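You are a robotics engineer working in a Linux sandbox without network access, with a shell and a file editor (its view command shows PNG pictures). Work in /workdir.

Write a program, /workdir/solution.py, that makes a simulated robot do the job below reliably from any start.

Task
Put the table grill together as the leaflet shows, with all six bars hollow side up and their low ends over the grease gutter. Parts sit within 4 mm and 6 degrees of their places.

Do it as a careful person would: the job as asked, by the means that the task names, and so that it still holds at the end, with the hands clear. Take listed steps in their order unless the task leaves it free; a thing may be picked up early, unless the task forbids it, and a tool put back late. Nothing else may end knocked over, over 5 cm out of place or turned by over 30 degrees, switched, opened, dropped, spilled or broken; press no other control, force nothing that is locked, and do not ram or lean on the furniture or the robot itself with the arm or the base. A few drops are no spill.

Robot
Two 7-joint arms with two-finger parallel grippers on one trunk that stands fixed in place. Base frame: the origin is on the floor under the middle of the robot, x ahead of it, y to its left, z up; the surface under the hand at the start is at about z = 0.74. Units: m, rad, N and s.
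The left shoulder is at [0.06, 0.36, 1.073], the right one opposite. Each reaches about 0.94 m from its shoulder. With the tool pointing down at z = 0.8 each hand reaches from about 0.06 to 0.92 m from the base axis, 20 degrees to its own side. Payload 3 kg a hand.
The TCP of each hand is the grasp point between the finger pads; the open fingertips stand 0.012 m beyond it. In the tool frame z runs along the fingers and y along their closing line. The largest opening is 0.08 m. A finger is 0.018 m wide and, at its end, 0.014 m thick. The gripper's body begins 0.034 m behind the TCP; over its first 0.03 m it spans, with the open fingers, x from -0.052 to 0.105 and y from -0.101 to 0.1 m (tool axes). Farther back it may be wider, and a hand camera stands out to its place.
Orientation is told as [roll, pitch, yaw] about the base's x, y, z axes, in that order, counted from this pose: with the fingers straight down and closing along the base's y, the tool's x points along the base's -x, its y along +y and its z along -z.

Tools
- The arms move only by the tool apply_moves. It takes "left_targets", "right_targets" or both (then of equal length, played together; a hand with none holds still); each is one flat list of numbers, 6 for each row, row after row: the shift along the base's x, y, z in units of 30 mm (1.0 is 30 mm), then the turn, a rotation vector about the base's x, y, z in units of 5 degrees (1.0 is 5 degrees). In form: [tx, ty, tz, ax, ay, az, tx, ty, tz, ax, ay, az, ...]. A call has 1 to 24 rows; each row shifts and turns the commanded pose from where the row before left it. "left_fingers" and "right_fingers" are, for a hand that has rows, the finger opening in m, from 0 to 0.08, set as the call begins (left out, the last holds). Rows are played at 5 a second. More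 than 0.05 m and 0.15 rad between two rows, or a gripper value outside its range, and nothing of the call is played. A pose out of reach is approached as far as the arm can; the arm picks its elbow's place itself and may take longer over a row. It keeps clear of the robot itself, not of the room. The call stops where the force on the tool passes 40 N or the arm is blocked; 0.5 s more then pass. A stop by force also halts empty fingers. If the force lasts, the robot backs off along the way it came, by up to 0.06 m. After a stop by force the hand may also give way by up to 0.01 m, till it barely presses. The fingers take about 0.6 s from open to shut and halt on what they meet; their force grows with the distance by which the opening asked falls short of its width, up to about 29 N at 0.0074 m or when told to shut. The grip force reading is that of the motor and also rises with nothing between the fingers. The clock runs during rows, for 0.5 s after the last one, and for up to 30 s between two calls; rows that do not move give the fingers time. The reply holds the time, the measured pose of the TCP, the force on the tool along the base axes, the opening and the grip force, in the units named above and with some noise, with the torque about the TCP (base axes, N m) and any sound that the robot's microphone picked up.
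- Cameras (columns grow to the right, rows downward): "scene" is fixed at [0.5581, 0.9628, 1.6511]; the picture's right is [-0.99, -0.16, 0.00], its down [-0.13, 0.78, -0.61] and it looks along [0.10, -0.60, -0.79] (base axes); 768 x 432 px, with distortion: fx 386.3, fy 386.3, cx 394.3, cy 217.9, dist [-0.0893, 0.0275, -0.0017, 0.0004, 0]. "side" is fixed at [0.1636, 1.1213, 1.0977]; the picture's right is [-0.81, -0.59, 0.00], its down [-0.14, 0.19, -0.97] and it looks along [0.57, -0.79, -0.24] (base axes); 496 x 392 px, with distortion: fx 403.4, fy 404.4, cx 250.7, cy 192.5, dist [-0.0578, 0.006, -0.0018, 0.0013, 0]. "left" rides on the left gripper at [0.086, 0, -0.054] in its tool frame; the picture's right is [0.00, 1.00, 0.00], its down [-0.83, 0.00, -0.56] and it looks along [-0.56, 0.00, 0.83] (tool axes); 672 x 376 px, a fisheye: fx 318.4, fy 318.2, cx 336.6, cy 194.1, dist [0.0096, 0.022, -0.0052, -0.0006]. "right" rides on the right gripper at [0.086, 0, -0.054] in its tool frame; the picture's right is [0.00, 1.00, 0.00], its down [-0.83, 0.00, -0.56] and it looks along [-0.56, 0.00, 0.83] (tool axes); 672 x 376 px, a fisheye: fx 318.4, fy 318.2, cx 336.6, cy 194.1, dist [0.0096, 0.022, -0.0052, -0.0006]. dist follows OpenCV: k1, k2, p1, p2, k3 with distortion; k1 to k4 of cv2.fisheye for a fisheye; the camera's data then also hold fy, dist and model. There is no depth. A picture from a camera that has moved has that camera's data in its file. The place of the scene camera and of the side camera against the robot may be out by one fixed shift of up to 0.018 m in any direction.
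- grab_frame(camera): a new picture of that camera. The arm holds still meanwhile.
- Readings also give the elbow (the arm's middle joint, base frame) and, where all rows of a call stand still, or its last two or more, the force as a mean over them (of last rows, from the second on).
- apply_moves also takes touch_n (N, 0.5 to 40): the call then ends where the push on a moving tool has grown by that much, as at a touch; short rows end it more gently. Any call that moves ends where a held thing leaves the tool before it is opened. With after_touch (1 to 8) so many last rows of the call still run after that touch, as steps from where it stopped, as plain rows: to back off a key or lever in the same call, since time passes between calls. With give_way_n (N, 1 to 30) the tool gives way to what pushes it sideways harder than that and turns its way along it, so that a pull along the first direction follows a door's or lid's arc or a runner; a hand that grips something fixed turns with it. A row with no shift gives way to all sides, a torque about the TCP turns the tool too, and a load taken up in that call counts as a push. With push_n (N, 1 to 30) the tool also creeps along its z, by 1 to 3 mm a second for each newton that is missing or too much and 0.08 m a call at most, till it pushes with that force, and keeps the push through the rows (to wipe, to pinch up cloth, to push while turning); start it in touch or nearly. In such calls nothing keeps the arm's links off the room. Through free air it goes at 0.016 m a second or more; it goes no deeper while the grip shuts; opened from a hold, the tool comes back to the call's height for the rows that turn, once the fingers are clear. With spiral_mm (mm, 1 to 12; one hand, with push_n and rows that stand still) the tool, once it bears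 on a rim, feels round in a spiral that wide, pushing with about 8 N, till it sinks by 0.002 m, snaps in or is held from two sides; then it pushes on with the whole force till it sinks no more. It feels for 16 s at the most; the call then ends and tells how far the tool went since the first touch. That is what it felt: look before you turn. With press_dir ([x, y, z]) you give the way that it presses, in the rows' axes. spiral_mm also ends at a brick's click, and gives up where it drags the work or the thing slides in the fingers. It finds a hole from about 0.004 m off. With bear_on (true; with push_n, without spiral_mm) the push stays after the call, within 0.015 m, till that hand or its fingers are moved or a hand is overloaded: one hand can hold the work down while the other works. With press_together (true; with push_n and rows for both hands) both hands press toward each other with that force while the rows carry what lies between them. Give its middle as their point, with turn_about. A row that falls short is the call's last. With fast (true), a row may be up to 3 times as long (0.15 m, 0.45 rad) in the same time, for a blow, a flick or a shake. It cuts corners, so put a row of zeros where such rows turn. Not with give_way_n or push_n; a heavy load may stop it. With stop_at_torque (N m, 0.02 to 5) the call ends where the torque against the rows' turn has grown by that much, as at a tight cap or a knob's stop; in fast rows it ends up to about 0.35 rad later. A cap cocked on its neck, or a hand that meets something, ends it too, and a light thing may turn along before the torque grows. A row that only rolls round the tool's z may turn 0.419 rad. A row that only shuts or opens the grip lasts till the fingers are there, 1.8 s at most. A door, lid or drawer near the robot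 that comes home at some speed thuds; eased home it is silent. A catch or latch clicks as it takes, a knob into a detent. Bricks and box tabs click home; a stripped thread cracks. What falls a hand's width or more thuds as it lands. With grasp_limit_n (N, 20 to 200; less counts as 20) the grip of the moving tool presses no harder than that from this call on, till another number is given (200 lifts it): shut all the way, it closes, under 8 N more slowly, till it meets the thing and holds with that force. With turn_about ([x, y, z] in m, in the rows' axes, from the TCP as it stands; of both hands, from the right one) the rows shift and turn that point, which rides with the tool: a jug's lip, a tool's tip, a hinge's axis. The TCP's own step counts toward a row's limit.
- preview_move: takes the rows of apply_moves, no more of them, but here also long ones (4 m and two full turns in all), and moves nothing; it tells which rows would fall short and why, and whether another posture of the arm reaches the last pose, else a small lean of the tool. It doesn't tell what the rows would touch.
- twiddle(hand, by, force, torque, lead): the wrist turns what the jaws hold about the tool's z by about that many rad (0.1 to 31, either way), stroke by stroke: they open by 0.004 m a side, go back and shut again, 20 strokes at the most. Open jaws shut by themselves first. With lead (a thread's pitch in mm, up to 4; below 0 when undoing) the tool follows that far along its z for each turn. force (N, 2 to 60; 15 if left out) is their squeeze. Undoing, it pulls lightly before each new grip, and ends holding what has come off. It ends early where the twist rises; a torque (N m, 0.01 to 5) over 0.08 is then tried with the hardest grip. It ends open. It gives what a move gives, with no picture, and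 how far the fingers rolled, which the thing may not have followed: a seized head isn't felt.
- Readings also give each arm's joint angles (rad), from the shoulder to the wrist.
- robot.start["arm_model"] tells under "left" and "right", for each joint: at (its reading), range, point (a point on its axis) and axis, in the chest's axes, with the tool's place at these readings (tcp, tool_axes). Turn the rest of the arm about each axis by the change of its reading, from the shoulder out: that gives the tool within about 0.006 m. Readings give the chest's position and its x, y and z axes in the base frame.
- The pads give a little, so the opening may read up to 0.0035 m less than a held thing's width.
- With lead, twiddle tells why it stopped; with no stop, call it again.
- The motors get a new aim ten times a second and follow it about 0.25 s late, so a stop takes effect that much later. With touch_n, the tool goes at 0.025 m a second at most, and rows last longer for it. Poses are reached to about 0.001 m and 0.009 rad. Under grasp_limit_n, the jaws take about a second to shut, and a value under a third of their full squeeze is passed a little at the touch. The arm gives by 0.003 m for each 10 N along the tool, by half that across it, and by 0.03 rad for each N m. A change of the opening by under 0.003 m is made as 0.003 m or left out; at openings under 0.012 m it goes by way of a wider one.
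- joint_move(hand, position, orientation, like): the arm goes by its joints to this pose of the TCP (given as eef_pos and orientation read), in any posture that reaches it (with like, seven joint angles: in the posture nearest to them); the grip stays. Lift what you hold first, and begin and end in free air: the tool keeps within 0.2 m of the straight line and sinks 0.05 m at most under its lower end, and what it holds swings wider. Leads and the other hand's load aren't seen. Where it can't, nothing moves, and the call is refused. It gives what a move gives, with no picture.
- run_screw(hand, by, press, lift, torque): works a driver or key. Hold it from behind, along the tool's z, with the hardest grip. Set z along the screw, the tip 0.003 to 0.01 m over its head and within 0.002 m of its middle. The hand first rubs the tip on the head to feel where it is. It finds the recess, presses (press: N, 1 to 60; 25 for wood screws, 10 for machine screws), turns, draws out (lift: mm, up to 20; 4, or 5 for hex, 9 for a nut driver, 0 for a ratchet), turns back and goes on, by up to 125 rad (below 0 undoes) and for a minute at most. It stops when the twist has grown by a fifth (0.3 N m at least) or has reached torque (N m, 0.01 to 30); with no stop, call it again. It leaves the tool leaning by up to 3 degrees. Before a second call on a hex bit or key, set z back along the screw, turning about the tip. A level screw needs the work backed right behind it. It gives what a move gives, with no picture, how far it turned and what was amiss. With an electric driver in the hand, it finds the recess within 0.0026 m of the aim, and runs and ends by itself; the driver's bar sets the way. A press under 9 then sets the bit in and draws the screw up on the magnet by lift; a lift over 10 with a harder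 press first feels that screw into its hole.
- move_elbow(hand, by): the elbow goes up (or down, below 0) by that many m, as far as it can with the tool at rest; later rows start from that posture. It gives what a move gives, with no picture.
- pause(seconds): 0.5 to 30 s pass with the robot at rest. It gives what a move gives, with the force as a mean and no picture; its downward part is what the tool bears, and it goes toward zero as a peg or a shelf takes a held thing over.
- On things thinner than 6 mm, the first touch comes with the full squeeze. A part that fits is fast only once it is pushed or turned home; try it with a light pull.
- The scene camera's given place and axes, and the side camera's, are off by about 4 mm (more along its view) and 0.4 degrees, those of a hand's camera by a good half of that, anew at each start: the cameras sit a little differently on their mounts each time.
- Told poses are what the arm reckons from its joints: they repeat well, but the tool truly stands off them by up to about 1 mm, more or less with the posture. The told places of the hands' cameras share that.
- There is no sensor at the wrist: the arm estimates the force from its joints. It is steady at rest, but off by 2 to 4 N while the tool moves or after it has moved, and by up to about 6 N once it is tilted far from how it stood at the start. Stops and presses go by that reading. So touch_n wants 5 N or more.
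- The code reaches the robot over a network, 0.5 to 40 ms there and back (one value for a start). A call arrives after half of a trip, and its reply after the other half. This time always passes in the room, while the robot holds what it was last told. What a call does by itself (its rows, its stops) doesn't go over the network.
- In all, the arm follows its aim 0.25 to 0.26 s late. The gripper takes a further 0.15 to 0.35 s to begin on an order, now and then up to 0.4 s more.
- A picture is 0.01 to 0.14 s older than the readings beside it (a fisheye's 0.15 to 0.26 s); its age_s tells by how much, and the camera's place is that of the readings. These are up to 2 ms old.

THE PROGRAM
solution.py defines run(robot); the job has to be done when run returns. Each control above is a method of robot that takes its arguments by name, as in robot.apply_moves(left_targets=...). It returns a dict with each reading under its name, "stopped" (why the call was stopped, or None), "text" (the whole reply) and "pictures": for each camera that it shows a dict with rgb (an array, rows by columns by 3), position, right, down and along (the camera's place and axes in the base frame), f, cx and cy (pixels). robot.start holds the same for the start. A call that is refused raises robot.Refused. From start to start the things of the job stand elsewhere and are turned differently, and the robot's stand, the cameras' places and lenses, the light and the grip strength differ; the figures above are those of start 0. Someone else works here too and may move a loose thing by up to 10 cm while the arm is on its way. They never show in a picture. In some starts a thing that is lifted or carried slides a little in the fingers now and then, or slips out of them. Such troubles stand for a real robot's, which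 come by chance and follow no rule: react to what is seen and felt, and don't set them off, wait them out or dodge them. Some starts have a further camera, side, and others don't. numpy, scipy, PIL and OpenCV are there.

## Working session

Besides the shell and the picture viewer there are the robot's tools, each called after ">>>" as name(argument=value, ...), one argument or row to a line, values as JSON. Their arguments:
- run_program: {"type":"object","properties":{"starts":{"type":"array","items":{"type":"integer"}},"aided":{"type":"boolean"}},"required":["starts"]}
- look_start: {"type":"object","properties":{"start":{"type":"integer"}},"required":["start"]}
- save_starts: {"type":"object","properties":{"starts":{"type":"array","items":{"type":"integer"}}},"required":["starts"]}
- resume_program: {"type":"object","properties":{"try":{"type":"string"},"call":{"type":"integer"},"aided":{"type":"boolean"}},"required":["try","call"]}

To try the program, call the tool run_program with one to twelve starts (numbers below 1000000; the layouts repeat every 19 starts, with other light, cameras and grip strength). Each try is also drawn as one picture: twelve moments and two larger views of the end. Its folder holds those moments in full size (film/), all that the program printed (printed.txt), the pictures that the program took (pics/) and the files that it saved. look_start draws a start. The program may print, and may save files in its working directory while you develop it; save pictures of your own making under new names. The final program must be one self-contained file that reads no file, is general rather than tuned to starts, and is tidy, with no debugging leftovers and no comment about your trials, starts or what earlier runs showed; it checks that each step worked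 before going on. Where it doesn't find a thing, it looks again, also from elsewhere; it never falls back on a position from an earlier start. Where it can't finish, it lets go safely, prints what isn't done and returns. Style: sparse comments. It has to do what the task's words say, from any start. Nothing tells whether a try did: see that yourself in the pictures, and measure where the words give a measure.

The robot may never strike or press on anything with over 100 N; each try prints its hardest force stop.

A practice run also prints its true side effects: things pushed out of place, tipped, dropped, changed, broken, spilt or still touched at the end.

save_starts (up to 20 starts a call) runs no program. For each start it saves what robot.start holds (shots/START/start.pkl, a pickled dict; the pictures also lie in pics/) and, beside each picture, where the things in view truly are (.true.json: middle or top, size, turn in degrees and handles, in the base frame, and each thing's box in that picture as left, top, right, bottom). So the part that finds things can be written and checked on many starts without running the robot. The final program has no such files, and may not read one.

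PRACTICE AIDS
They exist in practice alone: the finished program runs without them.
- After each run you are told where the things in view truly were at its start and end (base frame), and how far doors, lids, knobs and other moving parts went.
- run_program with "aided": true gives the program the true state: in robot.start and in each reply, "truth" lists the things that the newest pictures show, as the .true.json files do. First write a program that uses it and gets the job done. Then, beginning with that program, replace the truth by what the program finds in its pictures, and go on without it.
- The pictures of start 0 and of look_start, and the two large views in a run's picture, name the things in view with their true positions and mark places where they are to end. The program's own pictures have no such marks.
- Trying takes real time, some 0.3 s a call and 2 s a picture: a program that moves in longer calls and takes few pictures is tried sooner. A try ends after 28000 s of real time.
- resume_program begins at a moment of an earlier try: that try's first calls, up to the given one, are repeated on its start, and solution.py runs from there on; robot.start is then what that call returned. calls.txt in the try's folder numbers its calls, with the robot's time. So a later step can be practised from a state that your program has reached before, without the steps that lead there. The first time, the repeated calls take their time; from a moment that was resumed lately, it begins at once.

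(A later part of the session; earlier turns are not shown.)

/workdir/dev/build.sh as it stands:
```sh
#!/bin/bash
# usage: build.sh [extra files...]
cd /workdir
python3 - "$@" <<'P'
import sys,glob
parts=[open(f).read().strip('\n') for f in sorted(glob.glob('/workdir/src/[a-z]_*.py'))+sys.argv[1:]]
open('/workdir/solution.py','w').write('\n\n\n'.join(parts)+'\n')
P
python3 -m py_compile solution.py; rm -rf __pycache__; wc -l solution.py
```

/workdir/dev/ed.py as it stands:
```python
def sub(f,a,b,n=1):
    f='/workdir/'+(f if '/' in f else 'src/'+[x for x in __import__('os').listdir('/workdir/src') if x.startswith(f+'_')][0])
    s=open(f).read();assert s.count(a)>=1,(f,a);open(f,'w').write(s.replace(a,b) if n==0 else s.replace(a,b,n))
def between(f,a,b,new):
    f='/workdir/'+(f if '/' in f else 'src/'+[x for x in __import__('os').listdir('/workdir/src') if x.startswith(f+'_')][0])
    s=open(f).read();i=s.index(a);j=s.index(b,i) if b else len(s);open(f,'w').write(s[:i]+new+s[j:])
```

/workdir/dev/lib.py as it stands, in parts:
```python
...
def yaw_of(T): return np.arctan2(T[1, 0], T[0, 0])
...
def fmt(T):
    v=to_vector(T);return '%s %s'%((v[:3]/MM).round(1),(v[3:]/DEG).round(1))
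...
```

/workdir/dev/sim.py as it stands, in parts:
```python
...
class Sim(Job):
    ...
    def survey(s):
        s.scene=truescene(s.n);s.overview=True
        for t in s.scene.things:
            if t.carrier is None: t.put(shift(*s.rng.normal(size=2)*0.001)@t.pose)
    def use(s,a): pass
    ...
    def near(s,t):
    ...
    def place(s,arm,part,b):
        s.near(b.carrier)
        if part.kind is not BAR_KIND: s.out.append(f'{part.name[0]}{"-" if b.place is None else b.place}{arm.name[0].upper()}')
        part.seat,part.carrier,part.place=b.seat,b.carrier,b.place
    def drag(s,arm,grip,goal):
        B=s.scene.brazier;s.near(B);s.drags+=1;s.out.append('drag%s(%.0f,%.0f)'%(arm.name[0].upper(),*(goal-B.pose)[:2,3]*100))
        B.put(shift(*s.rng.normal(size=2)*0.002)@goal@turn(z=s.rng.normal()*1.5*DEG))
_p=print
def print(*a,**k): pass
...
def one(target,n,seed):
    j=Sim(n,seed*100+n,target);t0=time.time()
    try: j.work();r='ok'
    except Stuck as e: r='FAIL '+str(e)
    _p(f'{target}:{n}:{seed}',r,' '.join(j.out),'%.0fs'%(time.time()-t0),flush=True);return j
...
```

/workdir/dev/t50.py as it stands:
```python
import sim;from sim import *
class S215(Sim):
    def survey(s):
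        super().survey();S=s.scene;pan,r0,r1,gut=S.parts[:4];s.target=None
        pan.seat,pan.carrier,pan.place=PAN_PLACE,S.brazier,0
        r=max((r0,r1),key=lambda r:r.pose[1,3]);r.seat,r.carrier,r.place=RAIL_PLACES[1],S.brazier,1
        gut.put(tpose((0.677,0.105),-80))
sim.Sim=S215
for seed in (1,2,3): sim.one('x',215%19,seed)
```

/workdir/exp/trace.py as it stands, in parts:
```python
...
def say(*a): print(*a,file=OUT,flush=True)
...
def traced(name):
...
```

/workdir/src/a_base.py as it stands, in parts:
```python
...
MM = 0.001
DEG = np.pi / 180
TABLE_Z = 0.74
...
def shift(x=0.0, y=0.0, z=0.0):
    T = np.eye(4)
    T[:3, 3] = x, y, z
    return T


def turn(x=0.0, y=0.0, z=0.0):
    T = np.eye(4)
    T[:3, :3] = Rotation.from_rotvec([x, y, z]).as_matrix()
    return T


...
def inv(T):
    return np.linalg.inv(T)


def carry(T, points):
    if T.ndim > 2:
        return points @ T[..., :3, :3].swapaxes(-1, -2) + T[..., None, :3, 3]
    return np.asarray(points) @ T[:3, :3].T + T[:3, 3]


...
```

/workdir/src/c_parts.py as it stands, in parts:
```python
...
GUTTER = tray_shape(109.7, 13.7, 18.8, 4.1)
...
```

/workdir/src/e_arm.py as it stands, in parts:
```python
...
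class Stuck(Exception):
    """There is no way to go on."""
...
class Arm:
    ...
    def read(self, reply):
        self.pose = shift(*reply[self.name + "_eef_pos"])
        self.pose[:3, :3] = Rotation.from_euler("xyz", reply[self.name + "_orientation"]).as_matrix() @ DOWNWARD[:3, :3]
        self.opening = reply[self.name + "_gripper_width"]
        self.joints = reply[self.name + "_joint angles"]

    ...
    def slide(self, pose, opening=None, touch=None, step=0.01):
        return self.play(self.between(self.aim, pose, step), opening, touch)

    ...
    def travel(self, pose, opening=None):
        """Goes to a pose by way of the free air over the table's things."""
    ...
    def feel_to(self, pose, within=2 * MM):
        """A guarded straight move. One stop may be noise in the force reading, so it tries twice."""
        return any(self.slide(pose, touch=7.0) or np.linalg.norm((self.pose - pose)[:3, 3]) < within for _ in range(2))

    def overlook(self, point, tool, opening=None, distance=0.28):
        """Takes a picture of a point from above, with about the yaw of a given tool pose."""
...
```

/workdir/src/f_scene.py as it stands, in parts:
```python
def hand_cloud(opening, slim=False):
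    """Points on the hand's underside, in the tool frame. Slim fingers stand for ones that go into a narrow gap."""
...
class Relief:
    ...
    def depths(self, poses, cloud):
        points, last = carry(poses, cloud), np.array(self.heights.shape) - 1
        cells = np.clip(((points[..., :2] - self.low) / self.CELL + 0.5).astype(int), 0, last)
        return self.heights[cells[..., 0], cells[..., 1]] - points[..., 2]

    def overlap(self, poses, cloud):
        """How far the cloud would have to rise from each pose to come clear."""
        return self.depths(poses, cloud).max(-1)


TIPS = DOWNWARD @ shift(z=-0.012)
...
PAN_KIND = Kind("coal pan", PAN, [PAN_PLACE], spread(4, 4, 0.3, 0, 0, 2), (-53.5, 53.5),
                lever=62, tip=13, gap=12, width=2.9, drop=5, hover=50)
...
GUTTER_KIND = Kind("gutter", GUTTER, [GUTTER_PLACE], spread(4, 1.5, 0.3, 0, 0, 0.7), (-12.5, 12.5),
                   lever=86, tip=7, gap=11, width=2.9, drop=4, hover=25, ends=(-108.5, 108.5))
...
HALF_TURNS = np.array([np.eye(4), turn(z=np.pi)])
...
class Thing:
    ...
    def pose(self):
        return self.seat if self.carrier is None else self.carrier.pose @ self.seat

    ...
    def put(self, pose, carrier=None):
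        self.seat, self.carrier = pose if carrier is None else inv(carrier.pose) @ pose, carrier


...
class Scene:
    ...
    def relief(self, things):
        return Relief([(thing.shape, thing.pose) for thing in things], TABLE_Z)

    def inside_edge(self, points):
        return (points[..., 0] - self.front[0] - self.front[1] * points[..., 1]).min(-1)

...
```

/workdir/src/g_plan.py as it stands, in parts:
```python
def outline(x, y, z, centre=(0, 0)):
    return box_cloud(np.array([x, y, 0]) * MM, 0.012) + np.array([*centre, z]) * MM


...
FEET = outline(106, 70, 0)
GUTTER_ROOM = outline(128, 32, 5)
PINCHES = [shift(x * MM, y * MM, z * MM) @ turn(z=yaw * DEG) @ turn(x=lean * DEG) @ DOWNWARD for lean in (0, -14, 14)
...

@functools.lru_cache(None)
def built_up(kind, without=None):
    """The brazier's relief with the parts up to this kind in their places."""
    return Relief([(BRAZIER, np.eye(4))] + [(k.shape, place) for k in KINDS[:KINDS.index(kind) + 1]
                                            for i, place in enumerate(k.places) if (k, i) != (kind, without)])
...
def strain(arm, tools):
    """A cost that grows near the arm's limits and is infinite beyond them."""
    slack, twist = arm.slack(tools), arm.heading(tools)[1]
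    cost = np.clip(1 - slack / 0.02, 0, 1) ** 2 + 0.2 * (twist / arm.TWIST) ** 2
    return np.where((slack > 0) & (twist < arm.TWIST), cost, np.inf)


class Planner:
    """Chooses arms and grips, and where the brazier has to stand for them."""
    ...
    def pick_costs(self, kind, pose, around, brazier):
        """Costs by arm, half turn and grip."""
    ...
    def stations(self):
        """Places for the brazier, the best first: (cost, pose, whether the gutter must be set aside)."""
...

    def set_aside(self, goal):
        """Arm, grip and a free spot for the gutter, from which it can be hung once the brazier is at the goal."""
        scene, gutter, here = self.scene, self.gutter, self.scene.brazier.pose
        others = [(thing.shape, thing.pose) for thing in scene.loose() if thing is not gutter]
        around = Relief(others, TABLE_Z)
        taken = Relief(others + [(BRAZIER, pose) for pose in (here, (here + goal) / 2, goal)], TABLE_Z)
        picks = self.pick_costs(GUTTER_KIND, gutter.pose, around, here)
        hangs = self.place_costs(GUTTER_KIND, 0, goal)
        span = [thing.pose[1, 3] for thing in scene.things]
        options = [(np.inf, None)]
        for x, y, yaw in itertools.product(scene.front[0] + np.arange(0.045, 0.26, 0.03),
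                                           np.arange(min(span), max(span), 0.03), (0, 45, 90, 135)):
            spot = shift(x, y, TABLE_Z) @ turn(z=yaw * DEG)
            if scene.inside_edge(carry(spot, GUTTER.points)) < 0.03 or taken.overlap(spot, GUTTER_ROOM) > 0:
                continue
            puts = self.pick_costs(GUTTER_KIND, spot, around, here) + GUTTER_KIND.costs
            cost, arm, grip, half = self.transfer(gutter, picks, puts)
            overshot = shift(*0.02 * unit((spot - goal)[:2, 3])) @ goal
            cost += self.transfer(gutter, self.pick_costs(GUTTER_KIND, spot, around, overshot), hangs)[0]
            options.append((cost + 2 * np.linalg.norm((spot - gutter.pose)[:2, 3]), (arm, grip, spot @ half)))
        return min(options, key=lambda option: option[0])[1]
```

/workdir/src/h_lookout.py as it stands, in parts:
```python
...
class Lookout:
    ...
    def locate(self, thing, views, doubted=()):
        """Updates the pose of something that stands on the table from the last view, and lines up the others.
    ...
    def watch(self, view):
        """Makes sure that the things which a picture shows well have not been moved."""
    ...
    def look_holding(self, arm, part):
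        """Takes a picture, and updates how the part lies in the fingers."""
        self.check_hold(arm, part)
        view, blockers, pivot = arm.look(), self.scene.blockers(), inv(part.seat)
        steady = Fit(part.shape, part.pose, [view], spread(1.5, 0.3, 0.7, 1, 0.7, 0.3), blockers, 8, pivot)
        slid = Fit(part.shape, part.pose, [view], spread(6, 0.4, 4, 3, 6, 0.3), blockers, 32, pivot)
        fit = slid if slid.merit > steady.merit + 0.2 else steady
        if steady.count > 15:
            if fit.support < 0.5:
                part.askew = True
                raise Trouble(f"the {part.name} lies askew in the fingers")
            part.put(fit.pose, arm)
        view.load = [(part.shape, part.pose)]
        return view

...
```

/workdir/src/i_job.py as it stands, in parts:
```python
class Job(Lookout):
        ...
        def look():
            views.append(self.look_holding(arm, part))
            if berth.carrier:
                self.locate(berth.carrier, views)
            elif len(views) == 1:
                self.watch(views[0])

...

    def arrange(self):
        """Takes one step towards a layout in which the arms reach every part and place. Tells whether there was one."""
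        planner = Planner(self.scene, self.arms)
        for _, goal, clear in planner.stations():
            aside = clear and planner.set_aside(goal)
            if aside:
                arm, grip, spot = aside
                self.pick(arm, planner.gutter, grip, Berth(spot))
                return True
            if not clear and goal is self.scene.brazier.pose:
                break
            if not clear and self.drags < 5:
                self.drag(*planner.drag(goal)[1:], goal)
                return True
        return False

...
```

```bash
cd /workdir/dev; cat > e1.py <<'P'
from ed import *
sub('h','''        fit = slid if slid.merit > steady.merit + 0.2 else steady
''','''        jump = abs((inv(steady.pose) @ slid.pose)[0, 3]) / MM
        fit = slid if slid.merit > steady.merit + 0.1 + 0.04 * jump else steady
''')
sub('g','GUTTER_ROOM = outline(128, 32, 5)','GUTTER_ROOM = outline(122, 26, 5)')
between('g','        for x, y, yaw in itertools.product(scene.front[0] + np.arange(0.045','            puts = self.pick_costs','''        for x, y, yaw in itertools.product(np.arange(0.036, 0.26, 0.02), np.arange(min(span), max(span), 0.03),
                                           (0, 45, 90, 135)):
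            spot = shift(x + scene.front[0] + scene.front[1] * y, y, TABLE_Z) @ turn(z=yaw * DEG)
            margin = scene.inside_edge(carry(spot, GUTTER.points))
            if margin < 0.02 or taken.overlap(spot, GUTTER_ROOM) > 0:
                continue
''')
sub('g','''            options.append((cost + 2 * np.linalg.norm((spot - gutter.pose)[:2, 3]), (arm, grip, spot @ half)))''','''            cost += 2 * np.linalg.norm((spot - gutter.pose)[:2, 3]) + 0.02 / margin
            options.append((cost, (arm, grip, spot @ half)))''')
P
python3 e1.py; cat > t52.py <<'P'
import sim;from sim import *
print=sim._p
for n in map(int,sys.argv[1].split(',')):
  out=[]
  for seed in range(1,5):
    j=Sim(n,seed*100+10,'none');j.survey();j.scene.front=(j.scene.front[0]+j.rng.normal()*0.004,j.rng.normal()*0.012);P=Planner(j.scene,j.arms);st=P.stations();t0=time.time()
    c,g,cl=st[0];a=cl and P.set_aside(g)
    out.append('%.0f%s %s'%(c,((g-j.scene.brazier.pose)[:2,3]*100).round().astype(int).tolist(),a and '%s %s y%.0f %.0fs'%(a[0].name[0],(a[2][:2,3]*100).round().astype(int).tolist(),yaw_of(a[2])/DEG,time.time()-t0)))
  print(n,' | '.join(out),flush=True)
P
(OMP_NUM_THREADS=1 python3 t52.py 0,1,2,3,4,5,6,7,8,9 > o2.txt & OMP_NUM_THREADS=1 python3 t52.py 10,11,12,13,14,15,16,17,18 > o3.txt; wait); cat o2.txt o3.txt
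```

```text
0 13[0, 0] False | 13[0, 0] False | 13[0, 0] False | 13[0, 0] False
1 22[-8, -8] r [65, -15] y90 2s | 22[-8, -8] r [64, -15] y90 3s | 22[-8, -8] r [65, -15] y90 2s | 22[-8, -8] r [66, -15] y90 2s
2 17[-4, 4] False | 17[-4, 4] False | 17[-4, 4] False | 17[-4, 4] False
3 20[-10, -2] r [61, -16] y-90 1s | 20[-10, -2] r [62, -16] y-90 2s | 20[-10, -2] r [61, -16] y-90 1s | 20[0, 0] False
4 17[0, 0] False | 17[0, 0] False | 17[0, 0] False | 17[0, 0] False
5 20[-18, 4] r [66, -29] y90 1s | 20[-18, 4] r [65, -25] y90 1s | 20[-18, 4] r [66, -25] y90 2s | 20[-18, 4] r [65, -25] y90 1s
6 19[-8, -2] l [78, 62] y-90 1s | 19[-18, 0] l [77, 62] y-90 0s | 19[-6, -2] r [55, 8] y-90 1s | 19[-6, -2] l [78, 62] y-90 1s
7 25[-18, 2] l [68, 44] y-90 0s | 24[-18, 2] l [69, 47] y-90 0s | 25[-18, 2] l [68, 44] y-90 0s | 25[-18, 2] l [68, 44] y-90 0s
8 17[-6, -6] False | 17[-12, -2] False | 17[-6, -6] False | 17[-6, -6] False
9 18[-12, 0] l [61, 34] y-90 0s | 18[-12, 0] l [62, 37] y-90 0s | 18[-12, 0] l [61, 31] y-90 0s | 18[-12, 0] l [61, 34] y-90 0s
10 21[-10, 0] l [61, 65] y-90 0s | 21[-10, 0] l [62, 65] y-90 0s | 21[-10, 0] l [61, 65] y-90 0s | 21[-10, 0] l [61, 65] y-90 0s
11 13[0, 0] False | 13[0, 0] False | 13[0, 0] False | 13[0, 0] False
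12 17[-6, 2] False | 17[-6, 2] False | 17[-6, 2] False | 17[-6, 2] False
13 15[-8, -2] False | 16[-8, -2] False | 16[-8, -4] False | 16[-8, -4] False
14 13[0, 0] False | 13[0, 0] False | 13[0, 0] False | 13[0, 0] False
15 19[-10, 2] False | 19[-10, 2] False | 19[-10, 2] False | 19[-10, 2] False
16 19[-18, 2] l [62, 66] y90 1s | 19[-20, 2] l [59, 57] y90 1s | 19[-20, 2] l [60, 60] y90 1s | 19[-18, 2] l [62, 66] y90 1s
17 18[-10, 0] l [62, 34] y90 1s | 18[-10, 0] l [61, 34] y90 2s | 18[-10, 0] l [62, 34] y90 1s | 18[-10, 0] l [62, 34] y90 2s
18 19[-14, -4] l [58, 29] y90 1s | 19[-14, -4] l [57, 29] y90 1s | 19[-14, -4] l [59, -25] y90 1s | 19[-14, -4] l [58, 29] y90 1s
```

```bash
cd /workdir/dev; cp -r ../src src_v3; cat > e1.py <<'P'
from ed import *
sub('g','''

@functools.lru_cache(None)
def built_up''','''DIP = shift(z=0.011) @ turn(x=45 * DEG) @ turn(z=-90 * DEG) @ TIPS @ shift(0.009)
DIP_OPENING = 0.04


@functools.lru_cache(None)
def built_up''')
sub('g','''    def set_aside(self, goal):''','''    def draw_out(self):
        """An arm, a leaning pose with its fingertips in the gutter, and the shift that brings it into the open."""
        scene, gutter = self.scene, self.gutter
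        around, hand = scene.relief([thing for thing in scene.things if thing is not gutter]), hand_cloud(DIP_OPENING)
        options = [(np.inf, None)]
        for half, far in itertools.product(HALF_TURNS, (0.03, 0.045, 0.06, 0.075)):
            way = shift(*-far * (gutter.pose @ half)[:3, 1])
            end = way @ gutter.pose
            if scene.inside_edge(carry(end, GUTTER.points)) < 0.02 or around.overlap(end, GUTTER_ROOM) > 0:
                continue
            after = self.pick_costs(GUTTER_KIND, end, self.around(gutter), scene.brazier.pose) + GUTTER_KIND.costs
            for arm, x in itertools.product(self.arms, np.linspace(-0.03, 0.03, 5)):
                dip = half @ shift(x) @ DIP
                tools = np.array([gutter.pose, end]) @ dip
                if around.overlap(tools, hand).max() < -2 * MM:
                    options.append((strain(arm, tools).max() + after.min() + 30 * abs(x) + 10 * far, (arm, dip, way)))
        return min(options, key=lambda option: option[0])[1]

    def set_aside(self, goal):''')
sub('i','''    def arrange(self):
        """Takes one step towards a layout in which the arms reach every part and place. Tells whether there was one."""
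        planner = Planner(self.scene, self.arms)
''','''    def draw_out(self, gutter, arm, dip, way):
        self.use(arm)
        views = [arm.overlook(gutter.pose[:3, 3], gutter.pose @ dip, DIP_OPENING)]
        self.watch(views[0])
        arm.travel(shift(z=0.025) @ gutter.pose @ dip)
        self.locate(gutter, views + [arm.look()])
        self.drags += 1
        gutter.lost = True
        if arm.feel_to(gutter.pose @ dip):
            arm.slide(way @ arm.aim, step=0.004)
            gutter.put(way @ gutter.pose)
        arm.slide(shift(z=0.03) @ arm.aim, step=0.005)

    def arrange(self):
        """Takes one step towards a layout in which the arms reach every part and place. Tells whether there was one."""
        planner = Planner(self.scene, self.arms)
        pull = planner.gutter and planner.clearing == np.inf and self.drags < 5 and planner.draw_out()
        if pull:
            self.draw_out(planner.gutter, *pull)
            return True
''')
P
python3 e1.py; python3 - <<'P'
s=open('sim.py').read()
if 'draw_out' not in s:
    s=s.replace("_p=print","""    def draw_out(s,g,arm,dip,way):
        s.near(g);s.drags+=1;s.out.append('pull%s(%.0f,%.0f)'%(arm.name[0].upper(),*way[:2,3]*100));g.put(shift(*s.rng.normal(size=2)*0.003)@way@g.pose@turn(z=s.rng.normal()*1.5*DEG))
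_p=print""")
    open('sim.py','w').write(s)
P
(OMP_NUM_THREADS=1 python3 t50.py > o2.txt; OMP_NUM_THREADS=1 python3 sim.py gutter:14:1 gutter:10:4 >> o2.txt) & OMP_NUM_THREADS=1 python3 sim.py gutter:16:2 gutter:6:3 gutter:5:4 gutter:6:5 gutter:16:5; wait; cat o2.txt
```

```text
gutter:16:2 FAIL no arm can take a rail to its place [gutter +8 +2] c0L r1L 9s
gutter:6:3 FAIL no arm can take a rail to its place [gutter +7 +2] c0L r1L 9s
gutter:5:4 ok [gutter +9 -1] pullR(-6,1) g-L dragL(-18,4) c0L r0L r1L g0L 14s
gutter:6:5 ok [gutter +6 +4] pullL(-7,-2) g-L dragL(-18,-0) c0L r1L r0L g0L 12s
gutter:16:5 ok [gutter +7 +2] pullL(-4,-1) g-L dragL(-20,2) c0L r0L r1L g0L 12s
x:6:1 ok pullL(-4,-1) g-L dragL(-6,-2) r0L g0L 10s
x:6:2 ok pullL(-6,-1) g-L dragL(-6,-2) r0L g0R 10s
x:6:3 ok pullL(-6,-1) g-L dragL(-6,-2) r0L g0L 9s
gutter:14:1 ok c0L r1L r0L [gutter +8 +1] pullR(-6,1) g0R 6s
gutter:10:4 ok [gutter +1 -5] g-L dragL(-10,-0) c0L r1L r0L g0L 17s
```

```bash
cd /workdir/dev; cat > t56.py <<'P'
import sim;from sim import *
print=sim._p
for a in sys.argv[1:]:
    t,n,seed=a.split(':');j=one(t,int(n),int(seed));scene=j.scene;P=Planner(scene,j.arms);gutter=P.gutter
    print(fmt(inv(scene.brazier.pose)@gutter.pose))
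    around, hand = scene.relief([thing for thing in scene.things if thing is not gutter]), hand_cloud(DIP_OPENING)
    for h,half in enumerate(HALF_TURNS):
        for far in (0.045,0.075,0.09):
            end=shift(*-far * (gutter.pose @ half)[:3, 1])@gutter.pose
            print(h,far,'edge %.3f room %.3f'%(scene.inside_edge(carry(end, GUTTER.points)),around.overlap(end, GUTTER_ROOM)),P.pick_costs(GUTTER_KIND, end, P.around(gutter), scene.brazier.pose).min())
        for x in (-0.03,0,0.03):
            T=gutter.pose@half@shift(x)@DIP;d=around.depths(T,hand);print('   ',x,(d.max()/MM).round(1),(hand[d.argmax()]/MM).round(),[float(strain(a,T).round(2)) for a in j.arms])
P
OMP_NUM_THREADS=1 python3 t56.py gutter:16:2 gutter:6:3
```

```text
gutter:16:2 FAIL no arm can take a rail to its place [gutter +8 +2] c0L r1L 9s
[  10.8 -125.2    0. ] [  -0.    -0.  -167.2]
0 0.045 edge 0.187 room 0.099 inf
0 0.075 edge 0.215 room 0.099 inf
0 0.09 edge 0.230 room 0.099 inf
    -0.03 71.1 [-24. -85. -34.] [inf, inf]
    0 81.0 [-54.  22. -50.] [inf, inf]
    0.03 81.0 [-54.  -8. -50.] [inf, inf]
1 0.045 edge 0.100 room -0.005 0.03826489590851668
1 0.075 edge 0.071 room -0.005 0.0007803719350940357
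1 0.09 edge 0.057 room -0.005 0.00024594566987373566
    -0.03 0.1 [ 24.  92. -34.] [0.11, inf]
    0 0.1 [ 24.  62. -34.] [0.1, 0.35]
    0.03 46.3 [-8. 27. 12.] [0.1, 0.11]
gutter:6:3 FAIL no arm can take a rail to its place [gutter +7 +2] c0L r1L 10s
[ -20.1 -117.2    0. ] [0.  0.  3.2]
0 0.045 edge 0.103 room -0.005 0.02760744440166134
0 0.075 edge 0.073 room -0.005 5.093493843706836e-05
0 0.09 edge 0.058 room -0.005 1.320012041384886e-06
    -0.03 55.3 [ -8. -33.  12.] [0.12, 0.18]
    0 0.1 [ 24.  92. -34.] [0.12, 0.09]
    0.03 0.1 [ 24.  69. -34.] [0.11, 0.09]
1 0.045 edge 0.192 room 0.099 inf
1 0.075 edge 0.222 room 0.099 inf
1 0.09 edge 0.237 room 0.099 inf
    -0.03 71.1 [ -32. -104.  -42.] [inf, inf]
    0 71.1 [ -32. -104.  -42.] [inf, inf]
    0.03 71.1 [-32. -88. -42.] [inf, inf]
```

```bash
cd /workdir/dev; python3 -c "
from ed import *
sub('g','turn(x=45 * DEG) @ turn(z=-90','turn(x=50 * DEG) @ turn(z=-90')"; (OMP_NUM_THREADS=1 python3 sim.py gutter:16:2 gutter:6:3 gutter:5:4 > o2.txt & OMP_NUM_THREADS=1 python3 sim.py  gutter:6:5 gutter:16:5 gutter:14:1; wait; cat o2.txt)
cd ..; cat exp/x13.py | head -30; cat > exp/x14.py <<'P'
# experiment: drag the brazier over the gutter first, so that the gutter has to be drawn out
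_arrange=Job.arrange
def arrange(self):
    if not hasattr(self,'forced'):
        self.forced=1;S=self.scene;B=S.brazier.pose;g=inv(B)@S.parts[3].pose
        ends=carry(g,np.array([[-0.11,0,0],[0.11,0,0]]))[:,1];side=np.sign(g[1,3])
        d=np.abs(ends).min()-0.083-0.024
        goal=B@shift(y=side*d);P=Planner(S,self.arms)
        self.drag(*P.drag(goal)[1:],goal);S.parts[3].lost=True
        say('forced',fmt(inv(S.brazier.pose)@S.parts[3].pose));return True
    return _arrange(self)
Job.arrange=arrange
traced('draw_out')
_place=Job.place
def place(self,arm,part,berth):
    _place(self,arm,part,berth)
    if part.kind is PAN_KIND: raise Stuck('experiment over')
Job.place=place
P
dev/build.sh exp/common.py exp/trace.py exp/x14.py
```

```text
gutter:6:5 ok [gutter +6 +4] pullL(-7,-2) g-L dragL(-18,-0) c0L r1L r0L g0L 12s
gutter:16:5 ok [gutter +7 +2] pullL(-4,-1) g-L dragL(-20,2) c0L r0L r1L g0L 13s
gutter:14:1 ok c0L r1L r0L [gutter +8 +1] pullR(-6,1) g0R 6s
gutter:16:2 ok [gutter +8 +2] pullL(-6,-2) g-L dragL(-20,4) c0L r0L r1L g0L 14s
gutter:6:3 ok [gutter +7 +2] pullR(-7,-1) g-L dragL(-6,-2) c0L r1L r0L g0L 13s
gutter:5:4 ok [gutter +9 -1] pullR(-6,1) g-L dragL(-18,4) c0L r0L r1L g0L 14s
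def run(robot):
    job=Job(Spy(robot));scene=job.scene;rng=np.random.default_rng(int(robot.start['left_eef_pos'][0]*1e4))
    while job.overview is None or any(t.lost for t in scene.things): job.step()
    out=[];D=[]
    for part in scene.parts[1:3]:
      for k in range(4):
        try:
            kind=part.kind;planner=Planner(scene,job.arms)
            picks=planner.pick_costs(kind,part.pose,planner.around(part),scene.brazier.pose)+kind.costs+rng.random(len(kind.costs))*0.5
            a,h,g=np.unravel_index(picks.argmin(),picks.shape);arm=job.arms[a];grip=HALF_TURNS[h]@kind.grips[g]
            job.pick(arm,part,grip,None);start=job.origin.pose
            hgt=rng.uniform(0.06,0.14);side=rng.uniform(-4,4)*MM;arm.slide(shift(*start[:3,1]*side+(hgt-0.04)*UP)@arm.aim)
            arm.fingers(kind.width+8*MM);part.put(part.pose);part.lost=True
            snapshot();n=len(LOG)
            last=part.pose[:2,3];job.peer(last[0],last[1]+np.array([-0.06,0.06]),0.36)
            mid=carry(start,[0,0,kind.top/2])
            known=[carry(p.pose,[0,0,kind.top/2]) for p in scene.parts if p.kind is kind and not p.lost]+[d['c'] for d in D if d['away']]
            c=[t for t in TRUTH[0] if part.name in t['name'] and 'block' not in t['name']]
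            t=max(c,key=lambda t:min([np.linalg.norm(k-np.array(t['centre'])) for k in known]+[9]))
            off=((t['centre']-mid)@start[:3,:3])/MM;away=bool(np.linalg.norm(off[1:])>3 or t['tilt']>8)
            D.append(dict(i=scene.parts.index(part),view=n,call=NCALL[0],c=list(map(float,t['centre'])),yaw=float(t['yaw']),tilt=float(t['tilt']),away=away));json.dump(D,open('drops.json','w'))
            out.append('h%.0f y%.0f (%.0f,%.0f,%.0f) tilt%.0f'%(hgt/MM,side/MM,*off,t['tilt']))
            if away:
                job.peer(t['centre'][0],[t['centre'][1]],0.3);break
            part.seat,part.carrier,part.lost=job.origin.seat@shift(off[0]*MM),job.origin.carrier,False
        except Trouble as e:
            out.append('trouble')
            for t in scene.stands: t.lost=False
            break
    print('; '.join(out))
1664 solution.py
```

>>> run_program(
  starts=[177,187,176,185,181,189],
  aided=true,
)

```text
start 177: the program ran to its end; ended at 302 s after 132 calls; force stops 1, the hardest at 40 N; side effects: none; picture: runs/044_start177/film.png
truly, at the start (base frame, m): table brazier middle [0.789, 0.171, 0.789], turned -89.0 degrees; coal pan middle [0.681, 0.626, 0.754], turned -92.0 degrees; grease gutter middle [0.622, 0.167, 0.75], turned -78.0 degrees; notched rail middle [0.708, 0.441, 0.771], turned 5.0 degrees; notched rail middle [0.712, 0.391, 0.771], turned 5.0 degrees; grill bar middle [0.665, -0.055, 0.769], turned -78.0 degrees; grill bar middle [0.673, -0.095, 0.769], turned -78.0 degrees; grill bar middle [0.682, -0.134, 0.769], turned -78.0 degrees; grill bar middle [0.69, -0.173, 0.769], turned -78.0 degrees; grill bar middle [0.698, -0.212, 0.769], turned -78.0 degrees; grill bar middle [0.707, -0.251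, 0.769], turned -78.0 degrees; notched block middle [0.686, -0.153, 0.754], turned -78.0 degrees; slotted block middle [0.71, 0.416, 0.752], turned -85.0 degrees
truly, at the end (base frame, m): table brazier middle [0.62, 0.188, 0.789], turned -89.0 degrees; coal pan middle [0.639, 0.188, 0.778], turned -89.0 degrees; grease gutter middle [0.772, 0.62, 0.75], turned -89.0 degrees; notched rail middle [0.708, 0.441, 0.771], turned 5.0 degrees; notched rail middle [0.712, 0.391, 0.771], turned 5.0 degrees; grill bar middle [0.665, -0.055, 0.769], turned -78.0 degrees; grill bar middle [0.673, -0.095, 0.769], turned -78.0 degrees; grill bar middle [0.682, -0.134, 0.769], turned -78.0 degrees; grill bar middle [0.69, -0.173, 0.769], turned -78.0 degrees; grill bar middle [0.698, -0.212, 0.769], turned -78.0 degrees; grill bar middle [0.707, -0.251, 0.769], turned -78.0 degrees
Stopping: experiment over.
Not in place: 2 x rail, 1 x gutter, 6 x bar
real 278 cpu 42

start 187: the program ran to its end; ended at 231 s after 105 calls; force stops 0; side effects: none; picture: runs/044_start187/film.png
truly, at the start (base frame, m): table brazier middle [0.809, 0.235, 0.789], turned -87.0 degrees; coal pan middle [0.776, 0.673, 0.754], turned -128.0 degrees; grease gutter middle [0.628, 0.2, 0.75], turned 113.0 degrees; notched rail middle [0.756, 0.506, 0.771], turned -6.0 degrees; notched rail middle [0.751, 0.456, 0.771], turned -6.0 degrees; grill bar middle [0.694, 0.019, 0.769], turned -90.0 degrees; grill bar middle [0.694, -0.021, 0.769], turned -90.0 degrees; grill bar middle [0.694, -0.061, 0.769], turned -90.0 degrees; grill bar middle [0.694, -0.101, 0.769], turned -90.0 degrees; grill bar middle [0.694, -0.141, 0.769], turned -90.0 degrees; grill bar middle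 [0.694, -0.181, 0.769], turned -90.0 degrees; notched block middle [0.694, -0.081, 0.754], turned -90.0 degrees; slotted block middle [0.754, 0.481, 0.752], turned -96.0 degrees
truly, at the end (base frame, m): table brazier middle [0.618, 0.287, 0.789], turned -87.0 degrees; coal pan middle [0.635, 0.288, 0.778], turned -87.0 degrees; grease gutter middle [0.57, -0.002, 0.75], turned 90.0 degrees; notched rail middle [0.756, 0.506, 0.771], turned -6.0 degrees; notched rail middle [0.751, 0.456, 0.771], turned -6.0 degrees; grill bar middle [0.694, 0.019, 0.769], turned -90.0 degrees; grill bar middle [0.694, -0.021, 0.769], turned -90.0 degrees; grill bar middle [0.694, -0.061, 0.769], turned -90.0 degrees; grill bar middle [0.694, -0.101, 0.769], turned -90.0 degrees; grill bar middle [0.694, -0.141, 0.769], turned -90.0 degrees; grill bar middle [0.694, -0.181, 0.769], turned -90.0 degrees
Stopping: experiment over.
Not in place: 2 x rail, 1 x gutter, 6 x bar
real 232 cpu 37

start 176: the program ran to its end; ended at 163 s after 68 calls; force stops 0; side effects: none; picture: runs/044_start176/film.png
truly, at the start (base frame, m): table brazier middle [0.843, 0.012, 0.789], turned -92.0 degrees; coal pan middle [0.84, 0.482, 0.754], turned 8.0 degrees; grease gutter middle [0.638, 0.007, 0.75], turned 84.0 degrees; notched rail middle [0.794, 0.298, 0.771], turned 8.0 degrees; notched rail middle [0.8, 0.249, 0.771], turned 8.0 degrees; grill bar middle [0.786, -0.204, 0.769], turned -89.0 degrees; grill bar middle [0.786, -0.244, 0.769], turned -89.0 degrees; grill bar middle [0.787, -0.284, 0.769], turned -89.0 degrees; grill bar middle [0.788, -0.324, 0.769], turned -89.0 degrees; grill bar middle [0.789, -0.364, 0.769], turned -89.0 degrees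; grill bar middle [0.79, -0.404, 0.769], turned -89.0 degrees; slotted block middle [0.797, 0.273, 0.752], turned -82.0 degrees; notched block middle [0.788, -0.304, 0.754], turned -89.0 degrees
truly, at the end (base frame, m): table brazier middle [0.736, 0.019, 0.789], turned -92.0 degrees; coal pan middle [0.755, 0.02, 0.778], turned 89.0 degrees; grease gutter middle [0.638, 0.007, 0.75], turned 84.0 degrees; notched rail middle [0.794, 0.298, 0.771], turned 8.0 degrees; notched rail middle [0.8, 0.249, 0.771], turned 8.0 degrees; grill bar middle [0.786, -0.204, 0.769], turned -89.0 degrees; grill bar middle [0.786, -0.244, 0.769], turned -89.0 degrees; grill bar middle [0.787, -0.284, 0.769], turned -89.0 degrees; grill bar middle [0.788, -0.324, 0.769], turned -89.0 degrees; grill bar middle [0.789, -0.364, 0.769], turned -89.0 degrees; grill bar middle [0.79, -0.404, 0.769], turned -89.0 degrees
Stopping: experiment over.
Not in place: 2 x rail, 1 x gutter, 6 x bar
real 171 cpu 30

start 185: the program ran to its end; ended at 227 s after 102 calls; force stops 1, the hardest at 40 N; side effects: none; picture: runs/044_start185/film.png
truly, at the start (base frame, m): table brazier middle [0.743, 0.167, 0.789], turned -95.0 degrees; coal pan middle [0.788, 0.637, 0.754], turned 116.0 degrees; grease gutter middle [0.569, 0.191, 0.75], turned -93.0 degrees; notched rail middle [0.69, 0.423, 0.771], turned 2.0 degrees; notched rail middle [0.691, 0.373, 0.771], turned 2.0 degrees; grill bar middle [0.701, -0.059, 0.769], turned -112.0 degrees; grill bar middle [0.687, -0.096, 0.769], turned -112.0 degrees; grill bar middle [0.672, -0.133, 0.769], turned -112.0 degrees; grill bar middle [0.657, -0.171, 0.769], turned -112.0 degrees; grill bar middle [0.642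, -0.208, 0.769], turned -112.0 degrees; grill bar middle [0.628, -0.245, 0.769], turned -112.0 degrees; slotted block middle [0.691, 0.398, 0.752], turned -88.0 degrees; notched block middle [0.664, -0.152, 0.754], turned -112.0 degrees
truly, at the end (base frame, m): table brazier middle [0.749, 0.192, 0.789], turned -95.0 degrees; coal pan middle [0.766, 0.191, 0.778], turned 85.0 degrees; grease gutter middle [0.569, 0.191, 0.75], turned -93.0 degrees; notched rail middle [0.69, 0.423, 0.771], turned 2.0 degrees; notched rail middle [0.691, 0.373, 0.771], turned 2.0 degrees; grill bar middle [0.701, -0.059, 0.769], turned -112.0 degrees; grill bar middle [0.687, -0.096, 0.769], turned -112.0 degrees; grill bar middle [0.672, -0.133, 0.769], turned -112.0 degrees; grill bar middle [0.657, -0.171, 0.769], turned -112.0 degrees; grill bar middle [0.642, -0.208, 0.769], turned -112.0 degrees; grill bar middle [0.628, -0.245, 0.769], turned -112.0 degrees; slotted block middle [0.691, 0.398, 0.752], turned -88.0 degrees
Trying again: the brazier is no longer where it was.
Stopping: experiment over.
Not in place: 2 x rail, 1 x gutter, 6 x bar
real 231 cpu 41

start 181: the program ran to its end; ended at 267 s after 116 calls; force stops 0; side effects: none; picture: runs/044_start181/film.png
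truly, at the start (base frame, m): table brazier middle [0.823, 0.221, 0.789], turned 80.0 degrees; coal pan middle [0.765, 0.692, 0.754], turned 153.0 degrees; grease gutter middle [0.646, 0.213, 0.75], turned -92.0 degrees; notched rail middle [0.751, 0.51, 0.771], turned 3.0 degrees; notched rail middle [0.753, 0.46, 0.771], turned 3.0 degrees; grill bar middle [0.791, -0.05, 0.769], turned -120.0 degrees; grill bar middle [0.771, -0.084, 0.769], turned -120.0 degrees; grill bar middle [0.751, -0.119, 0.769], turned -120.0 degrees; grill bar middle [0.731, -0.154, 0.769], turned -120.0 degrees; grill bar middle [0.711, -0.188, 0.769], turned -120.0 degrees; grill bar middle [0.691, -0.223, 0.769], turned -120.0 degrees; notched block middle [0.741, -0.136, 0.754], turned -120.0 degrees
truly, at the end (base frame, m): table brazier middle [0.709, 0.229, 0.789], turned 80.0 degrees; coal pan middle [0.691, 0.231, 0.778], turned -100.0 degrees; grease gutter middle [0.623, 0.677, 0.75], turned -90.0 degrees; notched rail middle [0.751, 0.51, 0.771], turned 3.0 degrees; notched rail middle [0.753, 0.46, 0.771], turned 3.0 degrees; grill bar middle [0.791, -0.05, 0.769], turned -120.0 degrees; grill bar middle [0.771, -0.084, 0.769], turned -120.0 degrees; grill bar middle [0.751, -0.119, 0.769], turned -120.0 degrees; grill bar middle [0.731, -0.154, 0.769], turned -120.0 degrees; grill bar middle [0.711, -0.188, 0.769], turned -120.0 degrees; grill bar middle [0.691, -0.223, 0.769], turned -120.0 degrees
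Stopping: experiment over.
Not in place: 2 x rail, 1 x gutter, 6 x bar
real 258 cpu 39

start 189: the program ran to its end; ended at 243 s after 102 calls; force stops 0; side effects: none; picture: runs/044_start189/film.png
truly, at the start (base frame, m): table brazier middle [0.813, 0.073, 0.789], turned -102.0 degrees; coal pan middle [0.852, 0.469, 0.754], turned 21.0 degrees; grease gutter middle [0.639, 0.054, 0.75], turned 83.0 degrees; notched rail middle [0.74, 0.34, 0.771], turned 0.0 degrees; notched rail middle [0.74, 0.29, 0.771], turned 0.0 degrees; grill bar middle [0.806, -0.187, 0.769], turned -116.0 degrees; grill bar middle [0.789, -0.223, 0.769], turned -116.0 degrees; grill bar middle [0.771, -0.259, 0.769], turned -116.0 degrees; grill bar middle [0.753, -0.295, 0.769], turned -116.0 degrees; grill bar middle [0.736, -0.331, 0.769], turned -116.0 degrees; grill bar middle [0.718, -0.366, 0.769], turned -116.0 degrees; notched block middle [0.762, -0.277, 0.754], turned -116.0 degrees; slotted block middle [0.74, 0.315, 0.752], turned -90.0 degrees
truly, at the end (base frame, m): table brazier middle [0.645, 0.072, 0.789], turned -102.0 degrees; coal pan middle [0.662, 0.07, 0.778], turned 79.0 degrees; grease gutter middle [0.596, -0.217, 0.75], turned 90.0 degrees; notched rail middle [0.74, 0.34, 0.771], turned 0.0 degrees; notched rail middle [0.74, 0.29, 0.771], turned 0.0 degrees; grill bar middle [0.806, -0.187, 0.769], turned -116.0 degrees; grill bar middle [0.789, -0.223, 0.769], turned -116.0 degrees; grill bar middle [0.771, -0.259, 0.769], turned -116.0 degrees; grill bar middle [0.753, -0.295, 0.769], turned -116.0 degrees; grill bar middle [0.736, -0.331, 0.769], turned -116.0 degrees; grill bar middle [0.718, -0.366, 0.769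], turned -116.0 degrees
Stopping: experiment over.
Not in place: 2 x rail, 1 x gutter, 6 x bar
real 224 cpu 36
```

```bash
cd /workdir; for d in runs/044*; do echo "== $d"; grep -E '^(forced|draw_out|drag|pick|find|!!)|stopped|STOP' $d/trace.txt | tail -n +6 | sed 's/ t [0-9]* cpu.*//' | cut -c1-230; done
```

```text
== runs/044_start176
drag left [-35. -81.  57.] [  0. 180.   0.] [752.2  15.9 739.3] [ -0.    0.  -92.4] call 29
forced [  14.8 -116.3   -0. ] [ -0.   -0.  175.5]
find gutter call 41
pick left coal pan [21.9 53.5 25.8] [179.3  -0.   15.7] berth(brazier 0 [ 0.  0. 24.] [  0.   0. 180.]) call 47
== runs/044_start177
drag left [  0. -81.  57.] [  0. 180.   0.] [750.4 169.7 739.8] [ -0.    0.  -88.7] call 35
forced [   0.7 -130.5   -0.4] [ 0.   0.  10.4]
find gutter call 47
draw_out gutter left [-0.  -3.4 25.6] [-97.5 -97.5 -45.5] [-44.   -9.4  -0. ] [0. 0. 0.] call 53
find gutter call 62
drag left [-35. -81.  57.] [  0. 180.   0.] [791.7 150.5 739.9] [ -0.   -0.  -88.5] call 69
       stopped 77 stopped in row 3 (left hand): the force on the tool passed its limit at 40 N (the readings are from after the stop); the commanded pose is now the measured one
       play 77 left STOP None miss [ 18.8 -33.2   0.6] [0.2 0.1 0. ] F [ 2.2 -1.8  1.2] w 4.1
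pick left gutter [-43.9 -12.5  20.3] [  -0. -160.   -0.] berth(None None [772.  619.6 740. ] [ -0.  -0. -90.]) call 81
drag left [  0. -81.  57.] [  0. 180.   0.] [638.1 188.6 739.4] [ -0.   -0.  -88.5] call 100
pick left coal pan [-21.9 -53.5  25.8] [  -0. -170.   -0.] berth(brazier 0 [ 0.  0. 24.] [0. 0. 0.]) call 112
== runs/044_start181
drag left [ 0. 81. 72.] [180.   0.   0.] [771.3 229.9 739.6] [ 0.   0.  80.3] call 29
forced [-37.7 120.5   0.1] [  -0.    -0.  -172.4]
find gutter call 41
draw_out gutter right [ 0.   3.4 25.6] [ 97.5 -97.5  45.5] [-30.   1.  -0.] [0. 0. 0.] call 47
find gutter call 57
pick left gutter [-108.5    0.    19. ] [ 127.3 -127.3   -0. ] berth(None None [624.  676.9 740. ] [ -0.  -0. -90.]) call 65
drag left [ 0. 81. 72.] [180.   0.   0.] [692.1 230.1 739.7] [ 0.  -0.  80.2] call 84
pick left coal pan [-21.9 -53.5  25.8] [  -0. -170.   -0.] berth(brazier 0 [ 0.  0. 24.] [0. 0. 0.]) call 96
== runs/044_start185
drag left [  0. -81.  57.] [  0. 180.   0.] [679.  171.9 740.4] [ -0.    0.  -95.2] call 29
forced [  -7.5 -110.    -1. ] [  -0.     0.  -178.7]
find gutter call 41
drag left [  0. -81.  57.] [  0. 180.   0.] [759.1 153.  740.2] [ -0.   -0.  -95.1] call 47
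       stopped 55 stopped in row 3 (left hand): the force on the tool passed its limit at 40 N (the readings are from after the stop); the commanded pose is now the measured one
       play 55 left STOP None miss [ 12.6 -75.7   0.7] [ 0.1 -0.1 -0.1] F [-0.1  1.3 -0.2] w 4.0
drag left [  0. -81.  57.] [  0. 180.   0.] [764.9 172.4 740.2] [  0.   -0.  -94.8] call 59
!! Trouble the brazier is no longer where it was
find brazier call 64
drag left [-116.    0.   90.] [ 127.3 -127.3   -0. ] [771.2 191.2 740.9] [ -0.    0.  -94.9] call 70
pick left coal pan [21.9 53.5 25.8] [179.3  -0.   15.7] berth(brazier 0 [ 0.  0. 24.] [  0.   0. 180.]) call 82
== runs/044_start187
drag left [  0. -81.  57.] [  0. 180.   0.] [773.1 233.4 740.4] [ -0.    0.  -87.3] call 29
forced [  27.9 -149.2   -0.5] [ 0.  -0.  20.8]
find gutter call 41
pick left gutter [108.5  -0.   19. ] [127.3 127.3   0. ] berth(None None [568.   -1.6 740. ] [ 0.  0. 90.]) call 47
       stopped 69 stopped in row 3 (left hand): the force on the tool changed by as much as was asked; the commanded pose now lies on the row's line, as far along as the tool got
       play 69 left STOP 7.0 miss [-0.3 -0.4 -2.5] [-0.1 -0.1  0. ] F [ 0.5 -1.8  0. ] w 2.9
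drag left [-35. -81.  57.] [  0. 180.   0.] [634.5 294.  739.4] [ -0.    0.  -87.3] call 73
pick left coal pan [21.9 53.5 25.8] [179.3  -0.   15.7] berth(brazier 0 [ 0.  0. 24.] [  0.   0. 180.]) call 85
== runs/044_start189
drag left [  0. -81.  57.] [  0. 180.   0.] [761.9  85.2 740.8] [   0.     0.  -101.9] call 29
forced [  56.4 -115.1   -0.2] [ 0.  -0.   4.5]
find gutter call 41
pick left gutter [38.1 12.5 19.8] [-179.3    0.    15.7] berth(None None [ 596.2 -217.1  740. ] [ 0.  0. 90.]) call 47
drag right [ 35. -81.  57.] [180.   0.   0.] [661.4  68.3 740. ] [   0.     0.  -101.8] call 66
pick left coal pan [21.9 53.5 25.8] [179.3  -0.   15.7] berth(brazier 0 [ 0.  0. 24.] [  0.   0. 180.]) call 80
```

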